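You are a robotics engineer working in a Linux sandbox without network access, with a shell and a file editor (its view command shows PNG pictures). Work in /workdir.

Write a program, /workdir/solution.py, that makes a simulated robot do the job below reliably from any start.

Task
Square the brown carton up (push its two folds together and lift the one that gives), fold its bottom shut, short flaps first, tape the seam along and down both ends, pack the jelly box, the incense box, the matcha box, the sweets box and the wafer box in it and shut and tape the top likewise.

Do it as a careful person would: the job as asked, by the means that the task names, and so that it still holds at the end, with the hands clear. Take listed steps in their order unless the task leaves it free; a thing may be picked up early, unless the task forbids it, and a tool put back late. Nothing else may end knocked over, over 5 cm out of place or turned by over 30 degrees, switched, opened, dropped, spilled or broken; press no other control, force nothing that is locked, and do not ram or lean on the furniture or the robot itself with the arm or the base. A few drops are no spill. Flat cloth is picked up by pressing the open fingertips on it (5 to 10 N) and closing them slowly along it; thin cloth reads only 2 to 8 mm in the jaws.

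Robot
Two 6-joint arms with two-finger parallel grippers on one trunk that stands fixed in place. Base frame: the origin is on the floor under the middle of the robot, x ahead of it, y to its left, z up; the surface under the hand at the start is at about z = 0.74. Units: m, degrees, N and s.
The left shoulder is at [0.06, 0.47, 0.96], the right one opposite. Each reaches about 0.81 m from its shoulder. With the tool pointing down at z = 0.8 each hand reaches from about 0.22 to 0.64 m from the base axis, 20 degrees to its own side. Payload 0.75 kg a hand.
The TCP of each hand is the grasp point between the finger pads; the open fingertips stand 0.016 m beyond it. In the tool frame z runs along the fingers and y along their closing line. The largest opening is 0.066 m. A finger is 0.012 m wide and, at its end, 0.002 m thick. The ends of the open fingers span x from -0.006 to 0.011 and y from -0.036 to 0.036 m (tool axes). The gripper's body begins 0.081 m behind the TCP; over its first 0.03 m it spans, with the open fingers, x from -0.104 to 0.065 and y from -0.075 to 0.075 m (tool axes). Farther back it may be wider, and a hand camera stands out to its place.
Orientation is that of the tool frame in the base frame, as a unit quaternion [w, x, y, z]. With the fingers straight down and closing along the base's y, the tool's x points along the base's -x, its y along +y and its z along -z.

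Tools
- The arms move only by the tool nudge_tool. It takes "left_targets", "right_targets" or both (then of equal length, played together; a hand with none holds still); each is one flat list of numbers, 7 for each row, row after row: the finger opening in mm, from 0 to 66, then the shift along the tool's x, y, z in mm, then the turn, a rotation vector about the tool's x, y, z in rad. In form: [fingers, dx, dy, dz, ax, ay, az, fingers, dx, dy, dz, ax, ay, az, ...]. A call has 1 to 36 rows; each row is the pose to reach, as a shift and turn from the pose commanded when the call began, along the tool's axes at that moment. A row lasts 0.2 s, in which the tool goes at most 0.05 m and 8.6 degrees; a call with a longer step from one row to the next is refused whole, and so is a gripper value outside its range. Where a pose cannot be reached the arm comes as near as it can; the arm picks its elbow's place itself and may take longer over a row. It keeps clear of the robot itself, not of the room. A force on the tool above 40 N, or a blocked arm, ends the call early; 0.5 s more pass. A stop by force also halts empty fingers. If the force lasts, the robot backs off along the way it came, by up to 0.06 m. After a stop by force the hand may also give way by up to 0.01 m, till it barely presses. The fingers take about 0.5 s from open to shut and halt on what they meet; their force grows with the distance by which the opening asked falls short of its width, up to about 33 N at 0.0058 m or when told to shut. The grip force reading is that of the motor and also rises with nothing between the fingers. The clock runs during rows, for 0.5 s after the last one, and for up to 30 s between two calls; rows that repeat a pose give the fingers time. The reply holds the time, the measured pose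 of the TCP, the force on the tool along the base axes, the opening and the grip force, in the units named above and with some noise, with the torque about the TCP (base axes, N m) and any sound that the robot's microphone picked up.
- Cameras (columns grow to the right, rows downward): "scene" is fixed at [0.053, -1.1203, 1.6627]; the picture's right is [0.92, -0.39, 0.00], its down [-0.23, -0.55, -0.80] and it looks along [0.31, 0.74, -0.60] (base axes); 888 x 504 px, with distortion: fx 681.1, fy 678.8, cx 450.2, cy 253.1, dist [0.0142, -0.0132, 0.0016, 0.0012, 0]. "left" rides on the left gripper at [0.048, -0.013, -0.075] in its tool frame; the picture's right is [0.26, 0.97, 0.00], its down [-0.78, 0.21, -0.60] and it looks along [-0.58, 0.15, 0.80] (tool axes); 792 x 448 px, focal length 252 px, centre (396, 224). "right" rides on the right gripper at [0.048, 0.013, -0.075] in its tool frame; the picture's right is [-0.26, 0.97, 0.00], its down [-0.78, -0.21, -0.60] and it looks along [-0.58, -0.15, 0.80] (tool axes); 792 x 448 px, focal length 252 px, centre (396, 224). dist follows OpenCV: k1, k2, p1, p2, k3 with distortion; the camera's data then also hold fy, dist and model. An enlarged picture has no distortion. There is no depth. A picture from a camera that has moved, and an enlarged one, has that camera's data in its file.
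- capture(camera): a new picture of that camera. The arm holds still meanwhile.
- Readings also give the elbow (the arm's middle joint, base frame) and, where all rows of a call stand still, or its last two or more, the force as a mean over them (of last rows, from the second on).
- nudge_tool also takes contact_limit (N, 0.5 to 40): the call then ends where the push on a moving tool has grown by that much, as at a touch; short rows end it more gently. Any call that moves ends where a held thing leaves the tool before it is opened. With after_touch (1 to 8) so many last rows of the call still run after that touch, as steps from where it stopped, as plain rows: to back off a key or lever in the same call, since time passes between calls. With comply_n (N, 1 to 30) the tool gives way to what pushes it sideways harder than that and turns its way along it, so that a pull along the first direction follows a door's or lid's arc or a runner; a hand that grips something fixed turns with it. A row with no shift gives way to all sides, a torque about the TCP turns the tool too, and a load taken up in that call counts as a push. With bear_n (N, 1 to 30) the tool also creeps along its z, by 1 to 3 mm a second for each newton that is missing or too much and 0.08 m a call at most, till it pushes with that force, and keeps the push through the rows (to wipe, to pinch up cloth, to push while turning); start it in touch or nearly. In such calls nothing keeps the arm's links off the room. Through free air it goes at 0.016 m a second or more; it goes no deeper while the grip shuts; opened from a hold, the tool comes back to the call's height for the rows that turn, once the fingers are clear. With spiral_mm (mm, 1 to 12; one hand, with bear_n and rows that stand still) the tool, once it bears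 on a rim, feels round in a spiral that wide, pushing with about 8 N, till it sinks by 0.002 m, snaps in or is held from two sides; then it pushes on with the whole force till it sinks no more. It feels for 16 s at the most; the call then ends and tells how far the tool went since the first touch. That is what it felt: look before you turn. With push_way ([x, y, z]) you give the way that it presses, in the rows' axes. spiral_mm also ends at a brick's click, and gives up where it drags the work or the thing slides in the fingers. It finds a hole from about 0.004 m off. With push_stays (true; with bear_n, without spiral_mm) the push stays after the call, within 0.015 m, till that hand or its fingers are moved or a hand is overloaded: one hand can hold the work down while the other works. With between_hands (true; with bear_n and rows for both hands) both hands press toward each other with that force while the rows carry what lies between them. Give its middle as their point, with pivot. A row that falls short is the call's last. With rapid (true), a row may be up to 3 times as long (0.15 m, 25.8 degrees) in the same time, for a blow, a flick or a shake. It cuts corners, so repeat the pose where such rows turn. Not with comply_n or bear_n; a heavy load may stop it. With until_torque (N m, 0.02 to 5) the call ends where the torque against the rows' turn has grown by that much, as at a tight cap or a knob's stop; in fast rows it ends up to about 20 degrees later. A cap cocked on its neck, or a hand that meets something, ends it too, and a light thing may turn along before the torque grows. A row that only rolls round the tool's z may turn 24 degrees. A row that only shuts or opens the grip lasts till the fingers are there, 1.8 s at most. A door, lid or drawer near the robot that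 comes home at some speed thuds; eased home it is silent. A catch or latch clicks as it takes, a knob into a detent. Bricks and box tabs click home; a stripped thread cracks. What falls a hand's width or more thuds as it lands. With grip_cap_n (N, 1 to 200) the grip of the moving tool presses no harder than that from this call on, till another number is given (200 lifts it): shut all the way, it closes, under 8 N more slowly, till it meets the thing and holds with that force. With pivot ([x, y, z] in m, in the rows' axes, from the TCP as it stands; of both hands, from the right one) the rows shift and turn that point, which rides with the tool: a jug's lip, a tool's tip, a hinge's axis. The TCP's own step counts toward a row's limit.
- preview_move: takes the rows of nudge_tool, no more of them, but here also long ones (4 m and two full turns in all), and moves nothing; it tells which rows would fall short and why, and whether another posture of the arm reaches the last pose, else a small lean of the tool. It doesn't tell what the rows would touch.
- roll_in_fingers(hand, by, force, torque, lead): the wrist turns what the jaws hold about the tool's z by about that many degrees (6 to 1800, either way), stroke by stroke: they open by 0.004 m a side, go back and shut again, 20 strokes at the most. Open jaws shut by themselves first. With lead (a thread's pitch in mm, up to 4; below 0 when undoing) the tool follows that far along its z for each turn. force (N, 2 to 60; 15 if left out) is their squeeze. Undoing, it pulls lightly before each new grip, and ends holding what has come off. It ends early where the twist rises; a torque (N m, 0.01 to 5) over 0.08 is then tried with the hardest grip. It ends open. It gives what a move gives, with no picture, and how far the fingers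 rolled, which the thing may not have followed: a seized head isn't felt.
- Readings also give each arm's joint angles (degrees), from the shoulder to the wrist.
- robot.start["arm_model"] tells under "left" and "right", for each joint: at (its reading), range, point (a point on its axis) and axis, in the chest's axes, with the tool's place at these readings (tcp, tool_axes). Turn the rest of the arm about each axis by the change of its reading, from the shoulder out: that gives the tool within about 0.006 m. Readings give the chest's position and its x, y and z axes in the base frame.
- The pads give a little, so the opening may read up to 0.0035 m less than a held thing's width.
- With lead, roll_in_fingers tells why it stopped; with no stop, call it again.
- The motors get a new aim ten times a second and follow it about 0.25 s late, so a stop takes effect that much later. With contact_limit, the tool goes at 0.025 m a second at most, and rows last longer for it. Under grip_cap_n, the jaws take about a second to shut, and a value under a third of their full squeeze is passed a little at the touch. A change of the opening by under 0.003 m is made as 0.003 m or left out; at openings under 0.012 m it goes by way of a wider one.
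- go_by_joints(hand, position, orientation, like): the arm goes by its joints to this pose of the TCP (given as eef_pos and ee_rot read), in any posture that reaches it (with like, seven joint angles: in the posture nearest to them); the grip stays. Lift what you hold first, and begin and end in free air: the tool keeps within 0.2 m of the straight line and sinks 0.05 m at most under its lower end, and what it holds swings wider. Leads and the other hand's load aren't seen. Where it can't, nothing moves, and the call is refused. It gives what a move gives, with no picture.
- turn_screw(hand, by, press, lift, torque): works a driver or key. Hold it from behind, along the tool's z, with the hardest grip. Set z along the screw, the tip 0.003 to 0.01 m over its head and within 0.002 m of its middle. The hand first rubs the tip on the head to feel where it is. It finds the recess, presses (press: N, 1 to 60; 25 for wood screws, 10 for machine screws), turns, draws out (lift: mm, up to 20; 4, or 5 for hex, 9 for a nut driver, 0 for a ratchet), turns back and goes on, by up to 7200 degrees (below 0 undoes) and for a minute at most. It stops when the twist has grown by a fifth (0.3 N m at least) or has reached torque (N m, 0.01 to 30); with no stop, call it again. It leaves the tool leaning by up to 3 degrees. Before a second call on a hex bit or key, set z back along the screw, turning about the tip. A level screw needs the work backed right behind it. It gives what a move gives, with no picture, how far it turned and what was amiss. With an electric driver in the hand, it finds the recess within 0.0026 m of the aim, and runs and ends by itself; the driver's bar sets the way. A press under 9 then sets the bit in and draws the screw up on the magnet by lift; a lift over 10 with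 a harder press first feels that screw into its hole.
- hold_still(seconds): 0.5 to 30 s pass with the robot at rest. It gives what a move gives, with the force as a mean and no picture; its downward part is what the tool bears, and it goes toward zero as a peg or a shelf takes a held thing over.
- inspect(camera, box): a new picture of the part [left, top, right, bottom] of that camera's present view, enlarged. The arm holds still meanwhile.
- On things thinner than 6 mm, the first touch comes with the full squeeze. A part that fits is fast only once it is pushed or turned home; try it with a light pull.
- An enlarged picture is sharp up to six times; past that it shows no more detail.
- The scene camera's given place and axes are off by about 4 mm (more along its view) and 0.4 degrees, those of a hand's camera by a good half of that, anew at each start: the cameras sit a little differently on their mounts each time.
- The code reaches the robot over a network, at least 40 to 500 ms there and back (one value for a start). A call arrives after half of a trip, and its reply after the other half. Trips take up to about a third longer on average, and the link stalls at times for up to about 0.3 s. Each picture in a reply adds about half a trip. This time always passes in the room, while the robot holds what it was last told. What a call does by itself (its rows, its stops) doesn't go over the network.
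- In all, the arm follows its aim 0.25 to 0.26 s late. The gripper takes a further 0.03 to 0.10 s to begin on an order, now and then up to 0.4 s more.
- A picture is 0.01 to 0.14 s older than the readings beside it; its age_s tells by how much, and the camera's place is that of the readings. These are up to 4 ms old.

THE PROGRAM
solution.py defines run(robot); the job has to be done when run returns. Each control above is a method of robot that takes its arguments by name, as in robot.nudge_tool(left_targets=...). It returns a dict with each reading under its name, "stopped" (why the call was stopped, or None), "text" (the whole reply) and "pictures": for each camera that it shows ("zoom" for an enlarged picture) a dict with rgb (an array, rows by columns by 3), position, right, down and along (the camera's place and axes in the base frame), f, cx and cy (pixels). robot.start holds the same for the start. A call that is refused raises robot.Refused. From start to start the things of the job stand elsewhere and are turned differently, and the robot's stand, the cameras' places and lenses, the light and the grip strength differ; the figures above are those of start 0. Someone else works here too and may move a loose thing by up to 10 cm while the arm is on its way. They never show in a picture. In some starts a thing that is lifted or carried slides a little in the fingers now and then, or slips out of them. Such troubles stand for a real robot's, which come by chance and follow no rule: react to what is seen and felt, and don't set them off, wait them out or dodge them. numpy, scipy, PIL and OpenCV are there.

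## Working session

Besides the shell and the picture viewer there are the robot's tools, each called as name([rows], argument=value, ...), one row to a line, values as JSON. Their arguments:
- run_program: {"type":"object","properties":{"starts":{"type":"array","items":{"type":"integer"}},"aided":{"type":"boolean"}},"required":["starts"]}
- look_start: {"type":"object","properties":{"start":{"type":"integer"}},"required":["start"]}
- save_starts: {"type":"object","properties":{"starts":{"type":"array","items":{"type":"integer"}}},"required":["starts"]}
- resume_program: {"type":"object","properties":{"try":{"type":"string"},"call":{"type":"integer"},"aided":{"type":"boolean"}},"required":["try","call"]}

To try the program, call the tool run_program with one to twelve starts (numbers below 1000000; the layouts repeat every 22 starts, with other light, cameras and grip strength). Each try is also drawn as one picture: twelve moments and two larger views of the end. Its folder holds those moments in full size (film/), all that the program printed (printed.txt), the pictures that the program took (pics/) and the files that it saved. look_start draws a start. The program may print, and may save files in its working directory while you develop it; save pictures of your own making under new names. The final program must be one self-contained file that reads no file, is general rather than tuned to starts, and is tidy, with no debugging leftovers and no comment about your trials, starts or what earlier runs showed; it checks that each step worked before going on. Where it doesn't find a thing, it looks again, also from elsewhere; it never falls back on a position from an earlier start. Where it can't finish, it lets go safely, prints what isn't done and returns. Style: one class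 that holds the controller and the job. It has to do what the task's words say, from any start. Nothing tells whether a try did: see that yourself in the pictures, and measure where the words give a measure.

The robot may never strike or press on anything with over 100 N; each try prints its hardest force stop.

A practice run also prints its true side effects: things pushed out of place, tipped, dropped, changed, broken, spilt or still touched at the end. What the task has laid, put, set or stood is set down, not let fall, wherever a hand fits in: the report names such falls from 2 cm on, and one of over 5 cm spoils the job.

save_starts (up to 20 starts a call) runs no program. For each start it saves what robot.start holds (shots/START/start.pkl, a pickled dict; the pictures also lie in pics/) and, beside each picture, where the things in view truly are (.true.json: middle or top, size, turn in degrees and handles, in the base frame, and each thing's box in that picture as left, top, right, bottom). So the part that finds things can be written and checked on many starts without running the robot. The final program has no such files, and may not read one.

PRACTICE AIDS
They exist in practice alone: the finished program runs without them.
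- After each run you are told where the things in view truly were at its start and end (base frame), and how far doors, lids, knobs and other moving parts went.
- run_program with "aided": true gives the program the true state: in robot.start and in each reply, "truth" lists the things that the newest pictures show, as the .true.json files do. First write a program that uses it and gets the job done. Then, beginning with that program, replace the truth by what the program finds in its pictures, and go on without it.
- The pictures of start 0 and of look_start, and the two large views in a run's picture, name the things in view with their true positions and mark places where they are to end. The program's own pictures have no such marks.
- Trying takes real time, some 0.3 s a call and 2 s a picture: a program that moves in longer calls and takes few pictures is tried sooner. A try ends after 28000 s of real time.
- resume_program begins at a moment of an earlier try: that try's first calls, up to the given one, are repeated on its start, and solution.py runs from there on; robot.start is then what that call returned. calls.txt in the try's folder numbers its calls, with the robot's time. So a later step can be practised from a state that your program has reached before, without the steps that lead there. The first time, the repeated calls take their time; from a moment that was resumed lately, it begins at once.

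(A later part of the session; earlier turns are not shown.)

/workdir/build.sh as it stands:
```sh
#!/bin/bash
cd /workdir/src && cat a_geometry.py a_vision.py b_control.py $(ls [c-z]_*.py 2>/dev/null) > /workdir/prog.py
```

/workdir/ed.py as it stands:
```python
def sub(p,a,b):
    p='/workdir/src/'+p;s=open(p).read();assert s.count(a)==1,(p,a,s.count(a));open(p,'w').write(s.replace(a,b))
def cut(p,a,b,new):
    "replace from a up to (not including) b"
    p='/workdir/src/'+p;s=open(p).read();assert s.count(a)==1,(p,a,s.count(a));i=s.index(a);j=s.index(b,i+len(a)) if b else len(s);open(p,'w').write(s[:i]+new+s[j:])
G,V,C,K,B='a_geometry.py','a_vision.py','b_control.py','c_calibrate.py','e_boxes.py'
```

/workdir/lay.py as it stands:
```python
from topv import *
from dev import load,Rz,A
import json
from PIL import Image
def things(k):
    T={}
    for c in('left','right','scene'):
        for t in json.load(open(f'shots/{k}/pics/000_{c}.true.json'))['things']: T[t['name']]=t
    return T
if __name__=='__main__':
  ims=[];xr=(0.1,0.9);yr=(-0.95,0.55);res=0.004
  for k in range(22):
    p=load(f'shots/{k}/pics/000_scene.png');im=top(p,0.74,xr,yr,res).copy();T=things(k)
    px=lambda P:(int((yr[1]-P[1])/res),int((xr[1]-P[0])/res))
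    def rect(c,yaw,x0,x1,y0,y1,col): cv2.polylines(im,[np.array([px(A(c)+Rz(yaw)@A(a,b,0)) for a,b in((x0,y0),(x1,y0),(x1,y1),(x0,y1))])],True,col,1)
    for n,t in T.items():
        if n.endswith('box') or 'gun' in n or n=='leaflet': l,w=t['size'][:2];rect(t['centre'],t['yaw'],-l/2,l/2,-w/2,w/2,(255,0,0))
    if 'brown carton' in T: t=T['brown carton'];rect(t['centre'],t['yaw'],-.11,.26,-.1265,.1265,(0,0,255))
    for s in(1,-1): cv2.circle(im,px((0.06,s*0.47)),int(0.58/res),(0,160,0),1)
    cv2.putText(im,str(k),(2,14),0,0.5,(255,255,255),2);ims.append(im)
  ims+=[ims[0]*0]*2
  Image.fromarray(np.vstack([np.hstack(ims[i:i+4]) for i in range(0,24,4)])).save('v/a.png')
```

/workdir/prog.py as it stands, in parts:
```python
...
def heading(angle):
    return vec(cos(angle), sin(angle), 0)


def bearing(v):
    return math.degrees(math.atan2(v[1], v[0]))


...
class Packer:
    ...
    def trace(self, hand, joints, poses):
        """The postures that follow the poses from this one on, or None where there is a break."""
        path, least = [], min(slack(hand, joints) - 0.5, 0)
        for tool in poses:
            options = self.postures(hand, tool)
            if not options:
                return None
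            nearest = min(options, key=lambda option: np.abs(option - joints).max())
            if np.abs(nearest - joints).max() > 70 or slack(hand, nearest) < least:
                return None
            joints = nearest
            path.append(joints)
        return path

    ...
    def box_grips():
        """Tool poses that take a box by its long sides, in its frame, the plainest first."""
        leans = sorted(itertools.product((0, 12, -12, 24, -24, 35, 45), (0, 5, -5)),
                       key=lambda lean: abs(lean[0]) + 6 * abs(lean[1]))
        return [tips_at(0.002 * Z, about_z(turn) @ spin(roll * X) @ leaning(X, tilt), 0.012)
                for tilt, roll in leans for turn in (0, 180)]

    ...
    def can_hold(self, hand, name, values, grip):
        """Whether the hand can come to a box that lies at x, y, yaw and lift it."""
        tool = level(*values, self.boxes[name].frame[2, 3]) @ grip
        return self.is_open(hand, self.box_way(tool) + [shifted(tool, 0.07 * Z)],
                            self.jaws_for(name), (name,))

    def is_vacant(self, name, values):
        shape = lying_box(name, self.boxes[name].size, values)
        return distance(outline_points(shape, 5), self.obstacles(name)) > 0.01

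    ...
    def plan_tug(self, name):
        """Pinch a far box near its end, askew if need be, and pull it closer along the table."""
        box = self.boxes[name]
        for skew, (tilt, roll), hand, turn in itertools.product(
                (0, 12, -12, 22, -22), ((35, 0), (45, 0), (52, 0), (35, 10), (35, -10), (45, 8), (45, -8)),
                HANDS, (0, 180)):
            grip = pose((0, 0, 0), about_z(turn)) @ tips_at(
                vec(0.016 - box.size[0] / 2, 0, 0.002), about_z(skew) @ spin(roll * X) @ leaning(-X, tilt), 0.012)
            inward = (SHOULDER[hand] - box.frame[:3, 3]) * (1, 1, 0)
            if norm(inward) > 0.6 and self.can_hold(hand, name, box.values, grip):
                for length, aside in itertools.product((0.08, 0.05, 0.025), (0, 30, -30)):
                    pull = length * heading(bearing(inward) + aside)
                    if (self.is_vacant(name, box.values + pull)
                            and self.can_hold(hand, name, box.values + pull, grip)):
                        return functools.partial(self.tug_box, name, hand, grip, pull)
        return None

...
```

```bash
cd /workdir && python - <<'E'
from ed import *
cut(B,"                for length, aside in itertools.product((0.08","        return None\n\n    def swept",'''                pulls = [length * heading(bearing(inward) + aside)
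                         for length in (0.09, 0.06, 0.03) for aside in (0, 30, -30, 55, -55)]
                pulls = [pull for pull in pulls if self.is_vacant(name, box.values + pull)
                         and self.can_hold(hand, name, box.values + pull, grip)]
                good = (pull for pull in pulls if any(self.can_hold(hand, name, box.values + pull, plain)
                                                      for plain in self.box_grips()))
                if pulls:
                    return functools.partial(self.tug_box, name, hand, grip, next(good, pulls[0]))
''')
E
./build.sh; (python dry.py 5 8 9 21 > /tmp/a.txt 2>&1 &  python dry.py 10 13 14 > /tmp/b.txt 2>&1; wait); cat /tmp/a.txt /tmp/b.txt | cut -c1-120
```

```text
5 iL~tug33/15:90 iL~tug35/8:90  cpu 2 sim 147
5 iL~tug33/15:60 iL24/5>  cpu 2 sim 152
8 mL~tug-50/-17:60 mL-35/-4>  cpu 2 sim 157
8 mL~tug-31/-20:90  cpu 1 sim 145
9 iR0/0> mR~tug-31/-20:30 mR~50,-33,53 mR-24/0>  cpu 4 sim 233
9 mR~43,-32,45 mR-35/0>  cpu 3 sim 180
21 wR~tug33/-15:60 wR24/-5>  cpu 2 sim 156
21 wR~tug33/-15:30 wR24/-5>  cpu 2 sim 153
10 iR-35/0> mL~tug51/9:90 mL35/4>  cpu 3 sim 196
10 iR-45/0> mL~tug44/8:90 mL45/-0>  cpu 3 sim 195
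13 mR~tug31/20:60 wL~-11,-55,37 wL~tug50/17:90 mR~36,-74,48 mR24/-0>  cpu 7 sim 214
13 mL~tug51/-9:90 wL~43,40,-39 wL~tug-44/14:90  cpu 4 sim 153
14 mL-45/-4> wL~tug33/15:90  cpu 2 sim 132
14 mL-45/0> wL~tug33/15:90  cpu 2 sim 129
```

run_program(starts=[0,5,13], aided=true)

```text
start 0: the program ran to its end; ended at 520 s after 192 calls; force stops 1, the hardest at 40 N; side effects: gift carton right is still touched; picture: runs/067_start0/film.png
truly, at the start (base frame, m): brown carton middle [0.373, -0.259, 0.742], turned -17.0 degrees; jelly box middle [0.39, 0.201, 0.756], turned -97.0 degrees; brown carton inside top [0.36, -0.301, 0.818], turned -17.0 degrees; incense box middle [0.49, 0.07, 0.754], turned -10.0 degrees; matcha box middle [0.4, -0.028, 0.759], turned 94.0 degrees; sweets box middle [0.314, 0.076, 0.756], turned -152.0 degrees; wafer box middle [0.543, 0.2, 0.758], turned -148.0 degrees; brown carton front bottom flap middle [0.347, -0.344, 0.742], turned to 0.0 degrees (shut 90.0, open 0.0); brown carton left bottom flap middle [0.315, -0.33, 0.748], turned to 0.0 degrees (shut 90.0, open 0.0); brown carton back bottom flap middle [0.491, -0.386, 0.751], turned to 0.0 degrees (shut 90.0, open 0.0); brown carton left wall middle [0.339, -0.249, 0.748], turned to 2.0 degrees (shut 90.0, open 0.0); brown carton back wall middle [0.516, -0.301, 0.751], turned to 178.0 degrees (shut 90.0, open 0.0); brown carton right bottom flap middle [0.526, -0.393, 0.744], turned to -0.0 degrees (shut 90.0, open 0.0); red tape gun middle [0.445, -0.561, 0.769], turned 0.0 degrees; brown carton left top flap middle [0.363, -0.167, 0.748], turned to 0.0 degrees (shut 90.0, open 0.0); brown carton front top flap middle [0.398, -0.173, 0.742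], turned to 0.0 degrees (shut 90.0, open 0.0)
truly, at the end (base frame, m): brown carton middle [0.404, -0.088, 0.742], turned -92.0 degrees; brown carton inside top [0.359, -0.087, 0.818], turned -92.0 degrees; sweets box middle [0.301, 0.208, 0.756], turned -90.0 degrees; wafer box middle [0.573, 0.207, 0.758], turned -90.0 degrees; brown carton right wall middle [0.402, -0.146, 0.798], turned to 134.9 degrees (shut 90.0, open 0.0); brown carton right bottom flap middle [0.317, -0.144, 0.798], turned to 0.0 degrees (shut 90.0, open 0.0); brown carton right top flap middle [0.487, -0.149, 0.798], turned to -0.0 degrees (shut 90.0, open 0.0); brown carton back wall middle [0.407, 0.018, 0.852], turned to 45.1 degrees (shut 90.0, open 0.0); brown carton back bottom flap middle [0.318, 0.021, 0.852], turned to 0.0 degrees (shut 90.0, open 0.0); brown carton front bottom flap middle [0.315, -0.085, 0.742], turned to 0.2 degrees (shut 90.0, open 0.0); brown carton back top flap middle [0.496, 0.015, 0.852], turned to 0.0 degrees (shut 90.0, open 0.0); brown carton front top flap middle [0.492, -0.091, 0.742], turned to 0.0 degrees (shut 90.0, open 0.0); brown carton left wall middle [0.409, 0.076, 0.795], turned to 134.9 degrees (shut 90.0, open 0.0); brown carton left bottom flap middle [0.324, 0.079, 0.795], turned to 0.0 degrees (shut 90.0, open 0.0); brown carton left top flap middle [0.494, 0.073, 0.795], turned to 0.0 degrees (shut 90.0, open 0.0); leaflet middle [0.772, -0.35, 0.873], turned -87.0 degrees
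truly, parts that move: brown carton front bottom flap turns from 90 (shut) to 0 (open) degrees: 0 at the start, 0 to 0.2 on the way, 0.2 at the end; brown carton left bottom flap turns from 90 (shut) to 0 (open) degrees: 0 at the start, 0 to 0 on the way, 0 at the end; brown carton back bottom flap turns from 90 (shut) to 0 (open) degrees: 0 at the start, 0 to 0 on the way, 0 at the end; brown carton left wall turns from 90 (shut) to 0 (open) degrees: 2 at the start, 2 to 134.9 on the way, 134.9 at the end; brown carton back wall turns from 90 (shut) to 0 (open) degrees: 178 at the start, 45.1 to 178 on the way, 45.1 at the end; brown carton right bottom flap turns from 90 (shut) to 0 (open) degrees: -0 at the start, -0 to -0 on the way, 0 at the end; brown carton left top flap turns from 90 (shut) to 0 (open) degrees: 0 at the start, 0 to 0 on the way, 0 at the end; brown carton front top flap turns from 90 (shut) to 0 (open) degrees: 0 at the start, 0 to 0 on the way, 0 at the end
#55 calibrate 371.0,-256.7,-16.2,2.0 | root 373,-259 yaw -16.5 +n tilt 0 w 2 
#67 find_boxes j:-6,1,-0 i:-5,2,0 m:-5,1,-3 s:-4,0,1 w:-2,2,-0
[survey call 67 t=196]
#79 shift_box jelly l 0/0 off -0,0,0 err -2,1,0
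#91 shift_box sweets l 0/0 off 1,-1,-0 err -2,1,-0
#103 shift_box wafer l 0/0 off 1,-1,-0 err -2,2,-0
#115 shift_box incense l 0/0 off 1,-0,0 err -2,2,0
#128 shift_box matcha l 12/-0 off 0,-4,-0 err -3,2,-0
[clear call 128 t=309]
#137 see_lying 303,-148,-50,2 | root 304,-150 yaw -50.5 +n tilt 0 w 2 
#142 see_lying 366,-135,-91,2 | root 368,-137 yaw -90.8 +n tilt 0 w 2 
#147 see_lying 385,-130,-90,2 | root 387,-132 yaw -90.7 +n tilt 0 w 2 
#182 calibrate 385.7,-130.4,-90.4,2.0 | root 387,-132 yaw -90.7 +n tilt 0 w 2 
   !192 stopped in row 21 (right hand): the force on the tool passed its limit at 40 N (the readings are from after the stop); the commanded pose is now the measured one
     q 39,24,101,34,38,-73 F1,2,-1
FAILED a move was cut short: stopped in row 21 (right hand): the force on the tool passed its limit at 40 N (the readings are from after the stop); the commanded pose is now the measured one

start 5: the program ran to its end; ended at 112 s after 43 calls; force stops 0; side effects: none; picture: runs/067_start5/film.png
truly, at the start (base frame, m): brown carton middle [0.5, -0.148, 0.742], turned -90.0 degrees; jelly box middle [0.42, 0.223, 0.756], turned -93.0 degrees; brown carton inside top [0.455, -0.148, 0.818], turned -90.0 degrees; incense box middle [0.666, 0.163, 0.754], turned -92.0 degrees; matcha box middle [0.336, 0.085, 0.759], turned 6.0 degrees; sweets box middle [0.551, 0.238, 0.756], turned -140.0 degrees; wafer box middle [0.525, 0.044, 0.758], turned -94.0 degrees; brown carton left bottom flap middle [0.415, -0.113, 0.748], turned to 0.0 degrees (shut 90.0, open 0.0); brown carton front bottom flap middle [0.411, -0.148, 0.742], turned to 0.0 degrees (shut 90.0, open 0.0); brown carton left wall middle [0.5, -0.113, 0.748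], turned to 2.0 degrees (shut 90.0, open 0.0); brown carton back bottom flap middle [0.41, -0.298, 0.751], turned to 0.0 degrees (shut 90.0, open 0.0); brown carton back wall middle [0.499, -0.298, 0.751], turned to 178.0 degrees (shut 90.0, open 0.0); brown carton right bottom flap middle [0.414, -0.333, 0.744], turned to -0.0 degrees (shut 90.0, open 0.0); brown carton left top flap middle [0.585, -0.113, 0.748], turned to 0.0 degrees (shut 90.0, open 0.0); brown carton front top flap middle [0.588, -0.148, 0.742], turned to 0.0 degrees (shut 90.0, open 0.0); brown carton right wall middle [0.499, -0.333, 0.744], turned to 2.0 degrees (shut 90.0, open 0.0)
truly, at the end (base frame, m): brown carton middle [0.5, -0.148, 0.742], turned -90.0 degrees; jelly box middle [0.42, 0.223, 0.756], turned -93.0 degrees; brown carton inside top [0.455, -0.148, 0.818], turned -90.0 degrees; incense box middle [0.666, 0.163, 0.754], turned -92.0 degrees; matcha box middle [0.336, 0.085, 0.759], turned 6.0 degrees; sweets box middle [0.551, 0.238, 0.756], turned -140.0 degrees; wafer box middle [0.525, 0.044, 0.758], turned -94.0 degrees; brown carton back bottom flap middle [0.41, -0.298, 0.751], turned to 0.0 degrees (shut 90.0, open 0.0); brown carton front bottom flap middle [0.411, -0.148, 0.742], turned to 0.0 degrees (shut 90.0, open 0.0); brown carton left bottom flap middle [0.415, -0.113, 0.748], turned to 0.0 degrees (shut 90.0, open 0.0); brown carton right bottom flap middle [0.414, -0.333, 0.744], turned to -0.0 degrees (shut 90.0, open 0.0); brown carton back wall middle [0.499, -0.298, 0.751], turned to 178.0 degrees (shut 90.0, open 0.0); brown carton left wall middle [0.5, -0.113, 0.748], turned to 2.0 degrees (shut 90.0, open 0.0); brown carton right wall middle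 [0.499, -0.333, 0.744], turned to 2.0 degrees (shut 90.0, open 0.0); brown carton back top flap middle [0.588, -0.298, 0.751], turned to 0.0 degrees (shut 90.0, open 0.0); brown carton front top flap middle [0.588, -0.148, 0.742], turned to 0.0 degrees (shut 90.0, open 0.0)
truly, parts that move: brown carton left bottom flap turns from 90 (shut) to 0 (open) degrees: 0 at the start, 0 to 0 on the way, 0 at the end; brown carton front bottom flap turns from 90 (shut) to 0 (open) degrees: 0 at the start, 0 to 0 on the way, 0 at the end; brown carton left wall turns from 90 (shut) to 0 (open) degrees: 2 at the start, 2 to 2 on the way, 2 at the end; brown carton back bottom flap turns from 90 (shut) to 0 (open) degrees: 0 at the start, 0 to 0 on the way, 0 at the end; brown carton back wall turns from 90 (shut) to 0 (open) degrees: 178 at the start, 178 to 178 on the way, 178 at the end; brown carton right bottom flap turns from 90 (shut) to 0 (open) degrees: -0 at the start, -0 to -0 on the way, -0 at the end; brown carton left top flap turns from 90 (shut) to 0 (open) degrees: 0 at the start, 0 to 0 on the way, 0 at the end; brown carton front top flap turns from 90 (shut) to 0 (open) degrees: 0 at the start, 0 to 0 on the way, 0 at the end
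   !43 right hand out of reach, approached as far as the arm can: row 28 (row 28: the arm would meet the robot's body; short by 0.014 m and 7.0 degrees)
     q 80,14,137,-78,65,-23 F4,10,-2
#43 calibrate RAISED a move was cut short: out of reach
FAILED a move was cut short: out of reach

start 13: the program ran to its end; ended at 594 s after 237 calls; force stops 0; side effects: none; picture: runs/067_start13/film.png
truly, at the start (base frame, m): brown carton middle [0.449, -0.159, 0.742], turned -80.0 degrees; jelly box middle [0.337, 0.113, 0.756], turned 77.0 degrees; brown carton inside top [0.405, -0.167, 0.818], turned -80.0 degrees; incense box middle [0.508, 0.117, 0.754], turned 34.0 degrees; matcha box middle [0.62, -0.046, 0.759], turned -27.0 degrees; sweets box middle [0.473, 0.242, 0.756], turned 141.0 degrees; wafer box middle [0.676, 0.133, 0.758], turned -119.0 degrees; brown carton left bottom flap middle [0.359, -0.139, 0.748], turned to 0.0 degrees (shut 90.0, open 0.0); brown carton front bottom flap middle [0.361, -0.174, 0.742], turned to 0.0 degrees (shut 90.0, open 0.0); brown carton left wall middle [0.443, -0.125, 0.748], turned to 2.0 degrees (shut 90.0, open 0.0); brown carton left top flap middle [0.527, -0.11, 0.748], turned to 0.0 degrees (shut 90.0, open 0.0); brown carton back bottom flap middle [0.386, -0.322, 0.751], turned to 0.0 degrees (shut 90.0, open 0.0); brown carton front top flap middle [0.536, -0.144, 0.742], turned to 0.0 degrees (shut 90.0, open 0.0); brown carton back wall middle [0.474, -0.307, 0.751], turned to 178.0 degrees (shut 90.0, open 0.0); brown carton right bottom flap middle [0.396, -0.356, 0.744], turned to -0.0 degrees (shut 90.0, open 0.0); brown carton right wall middle [0.48, -0.342, 0.744],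 turned to 2.0 degrees (shut 90.0, open 0.0)
truly, at the end (base frame, m): brown carton middle [0.449, -0.159, 0.742], turned -80.0 degrees; jelly box middle [0.357, 0.213, 0.756], turned 91.0 degrees; brown carton inside top [0.405, -0.167, 0.818], turned -80.0 degrees; incense box middle [0.494, 0.216, 0.754], turned 91.0 degrees; matcha box middle [0.621, -0.048, 0.759], turned -23.0 degrees; sweets box middle [0.289, 0.211, 0.756], turned -90.0 degrees; wafer box middle [0.676, 0.133, 0.758], turned -119.0 degrees; brown carton left top flap middle [0.527, -0.11, 0.748], turned to 0.0 degrees (shut 90.0, open 0.0); brown carton front top flap middle [0.536, -0.144, 0.742], turned to 0.0 degrees (shut 90.0, open 0.0); brown carton left wall middle [0.443, -0.125, 0.748], turned to 2.0 degrees (shut 90.0, open 0.0); brown carton left bottom flap middle [0.359, -0.139, 0.748], turned to 0.0 degrees (shut 90.0, open 0.0); brown carton front bottom flap middle [0.361, -0.174, 0.742], turned to 0.0 degrees (shut 90.0, open 0.0); brown carton back top flap middle [0.561, -0.292, 0.751], turned to 0.0 degrees (shut 90.0, open 0.0); leaflet middle [0.855, -0.125, 0.873], turned -89.0 degrees; brown carton back wall middle [0.474, -0.307, 0.751], turned to 178.0 degrees (shut 90.0, open 0.0); brown carton right top flap middle [0.563, -0.328, 0.744], turned to -0.0 degrees (shut 90.0, open 0.0)
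truly, parts that move: brown carton left bottom flap turns from 90 (shut) to 0 (open) degrees: 0 at the start, 0 to 0 on the way, 0 at the end; brown carton front bottom flap turns from 90 (shut) to 0 (open) degrees: 0 at the start, 0 to 0 on the way, 0 at the end; brown carton left wall turns from 90 (shut) to 0 (open) degrees: 2 at the start, 2 to 2 on the way, 2 at the end; brown carton left top flap turns from 90 (shut) to 0 (open) degrees: 0 at the start, 0 to 0 on the way, 0 at the end; brown carton back bottom flap turns from 90 (shut) to 0 (open) degrees: 0 at the start, 0 to 0 on the way, 0 at the end; brown carton front top flap turns from 90 (shut) to 0 (open) degrees: 0 at the start, 0 to 0 on the way, 0 at the end; brown carton back wall turns from 90 (shut) to 0 (open) degrees: 178 at the start, 178 to 178 on the way, 178 at the end; brown carton right bottom flap turns from 90 (shut) to 0 (open) degrees: -0 at the start, -0 to -0 on the way, -0 at the end
#62 calibrate 453.1,-164.6,-81.0,2.0 | root 449,-159 yaw -80.4 +n tilt 0 w 2 
#72 find_boxes j:7,-6,-0 i:6,-7,-0 m:4,-9,0 s:6,-8,0 w:4,-10,-0
[survey call 72 t=196]
#85 shift_box jelly l 0/0 off 0,-2,0 err 9,-5,-1
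#97 shift_box sweets l 0/0 off -1,-2,-0 err 8,-3,-0
#109 shift_box incense l 0/0 off 1,-0,0 err 9,-6,-1
#116 tug_box RAISED the matcha box is not in the fingers
Trouble: the matcha box is not in the fingers
#122 find_boxes w:4,-10,0 m:4,-8,-0
#125 tug_box matcha r 43/15 pull 1,-30,0 now 626,-56,-24 err 5,-8,-1
#132 find_boxes m:4,-8,-0
#132 tug_box matcha r 50/17 pull 1,-30,0 now 625,-56,-23 err 4,-8,-0
#135 tug_box matcha r 43/15 pull 1,-30,0 now 625,-55,-24 err 4,-7,-1
#142 find_boxes m:4,-8,-0
#142 tug_box matcha r 50/17 pull 1,-30,0 now 625,-56,-23 err 4,-8,-0
#145 tug_box matcha r 43/15 pull 1,-30,0 now 624,-56,-24 err 3,-8,-1
#152 find_boxes m:4,-8,-0
#152 tug_box matcha r 50/17 pull 1,-30,0 now 625,-56,-23 err 4,-8,-0
#155 tug_box matcha r 43/15 pull 1,-30,0 now 625,-55,-24 err 4,-7,-1
#162 find_boxes m:4,-8,-0
#162 tug_box matcha r 50/17 pull 1,-30,0 now 625,-56,-23 err 4,-8,-0
#167 tug_box matcha r 43/15 pull 1,-30,0 now 626,-56,-25 err 5,-8,-2
#174 find_boxes m:4,-8,-0
#174 tug_box matcha r 50/17 pull 1,-30,0 now 625,-56,-23 err 4,-8,-0
#179 tug_box matcha r 43/15 pull 1,-30,0 now 626,-56,-24 err 5,-8,-1
#186 find_boxes m:4,-8,-0
#186 tug_box matcha r 50/17 pull 1,-30,0 now 625,-56,-23 err 4,-8,-0
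#191 tug_box matcha r 43/15 pull 1,-30,0 now 626,-55,-24 err 5,-7,-1
#198 find_boxes m:4,-8,-0
#198 tug_box matcha r 50/17 pull 1,-30,0 now 625,-56,-23 err 4,-8,-0
#203 tug_box matcha r 43/15 pull 1,-30,0 now 626,-55,-25 err 5,-7,-2
#210 find_boxes m:4,-8,-0
#210 tug_box matcha r 50/17 pull 1,-30,0 now 625,-56,-23 err 4,-8,-0
#213 tug_box matcha r 43/15 pull 1,-30,0 now 626,-56,-25 err 5,-8,-2
#220 find_boxes m:4,-8,-0
#220 tug_box matcha r 50/17 pull 1,-30,0 now 625,-56,-23 err 4,-8,-0
#225 tug_box matcha r 43/15 pull 1,-30,0 now 626,-56,-25 err 5,-8,-2
#232 find_boxes m:4,-8,-0
#232 tug_box matcha r 50/17 pull 1,-30,0 now 625,-56,-23 err 4,-8,-0
#237 tug_box matcha r 43/15 pull 1,-30,0 now 626,-56,-25 err 5,-8,-2
FAILED the boxes could not be set aside
```

```bash
cd /workdir && ls && wc -l src/*.py && cat build.sh ed.py
```

```text
__pycache__
an1.py
an2.py
an3.py
an4.py
an5.py
build.sh
dev.py
dev2.py
dry.py
ed.py
flipw.py
lab.py
lay.py
mont.py
pics
pk.py
prog.py
reach.py
runs
shots
solution.py
src
start0
t.py
topv.py
tp.py
v
vw
  337 src/a_geometry.py
  217 src/a_vision.py
  379 src/b_control.py
  135 src/c_calibrate.py
  245 src/e_boxes.py
  151 src/f_square.py
 1464 total
#!/bin/bash
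cd /workdir/src && cat a_geometry.py a_vision.py b_control.py $(ls [c-z]_*.py 2>/dev/null) > /workdir/prog.py
def sub(p,a,b):
    p='/workdir/src/'+p;s=open(p).read();assert s.count(a)==1,(p,a,s.count(a));open(p,'w').write(s.replace(a,b))
def cut(p,a,b,new):
    "replace from a up to (not including) b"
    p='/workdir/src/'+p;s=open(p).read();assert s.count(a)==1,(p,a,s.count(a));i=s.index(a);j=s.index(b,i+len(a)) if b else len(s);open(p,'w').write(s[:i]+new+s[j:])
G,V,C,K,B='a_geometry.py','a_vision.py','b_control.py','c_calibrate.py','e_boxes.py'
```

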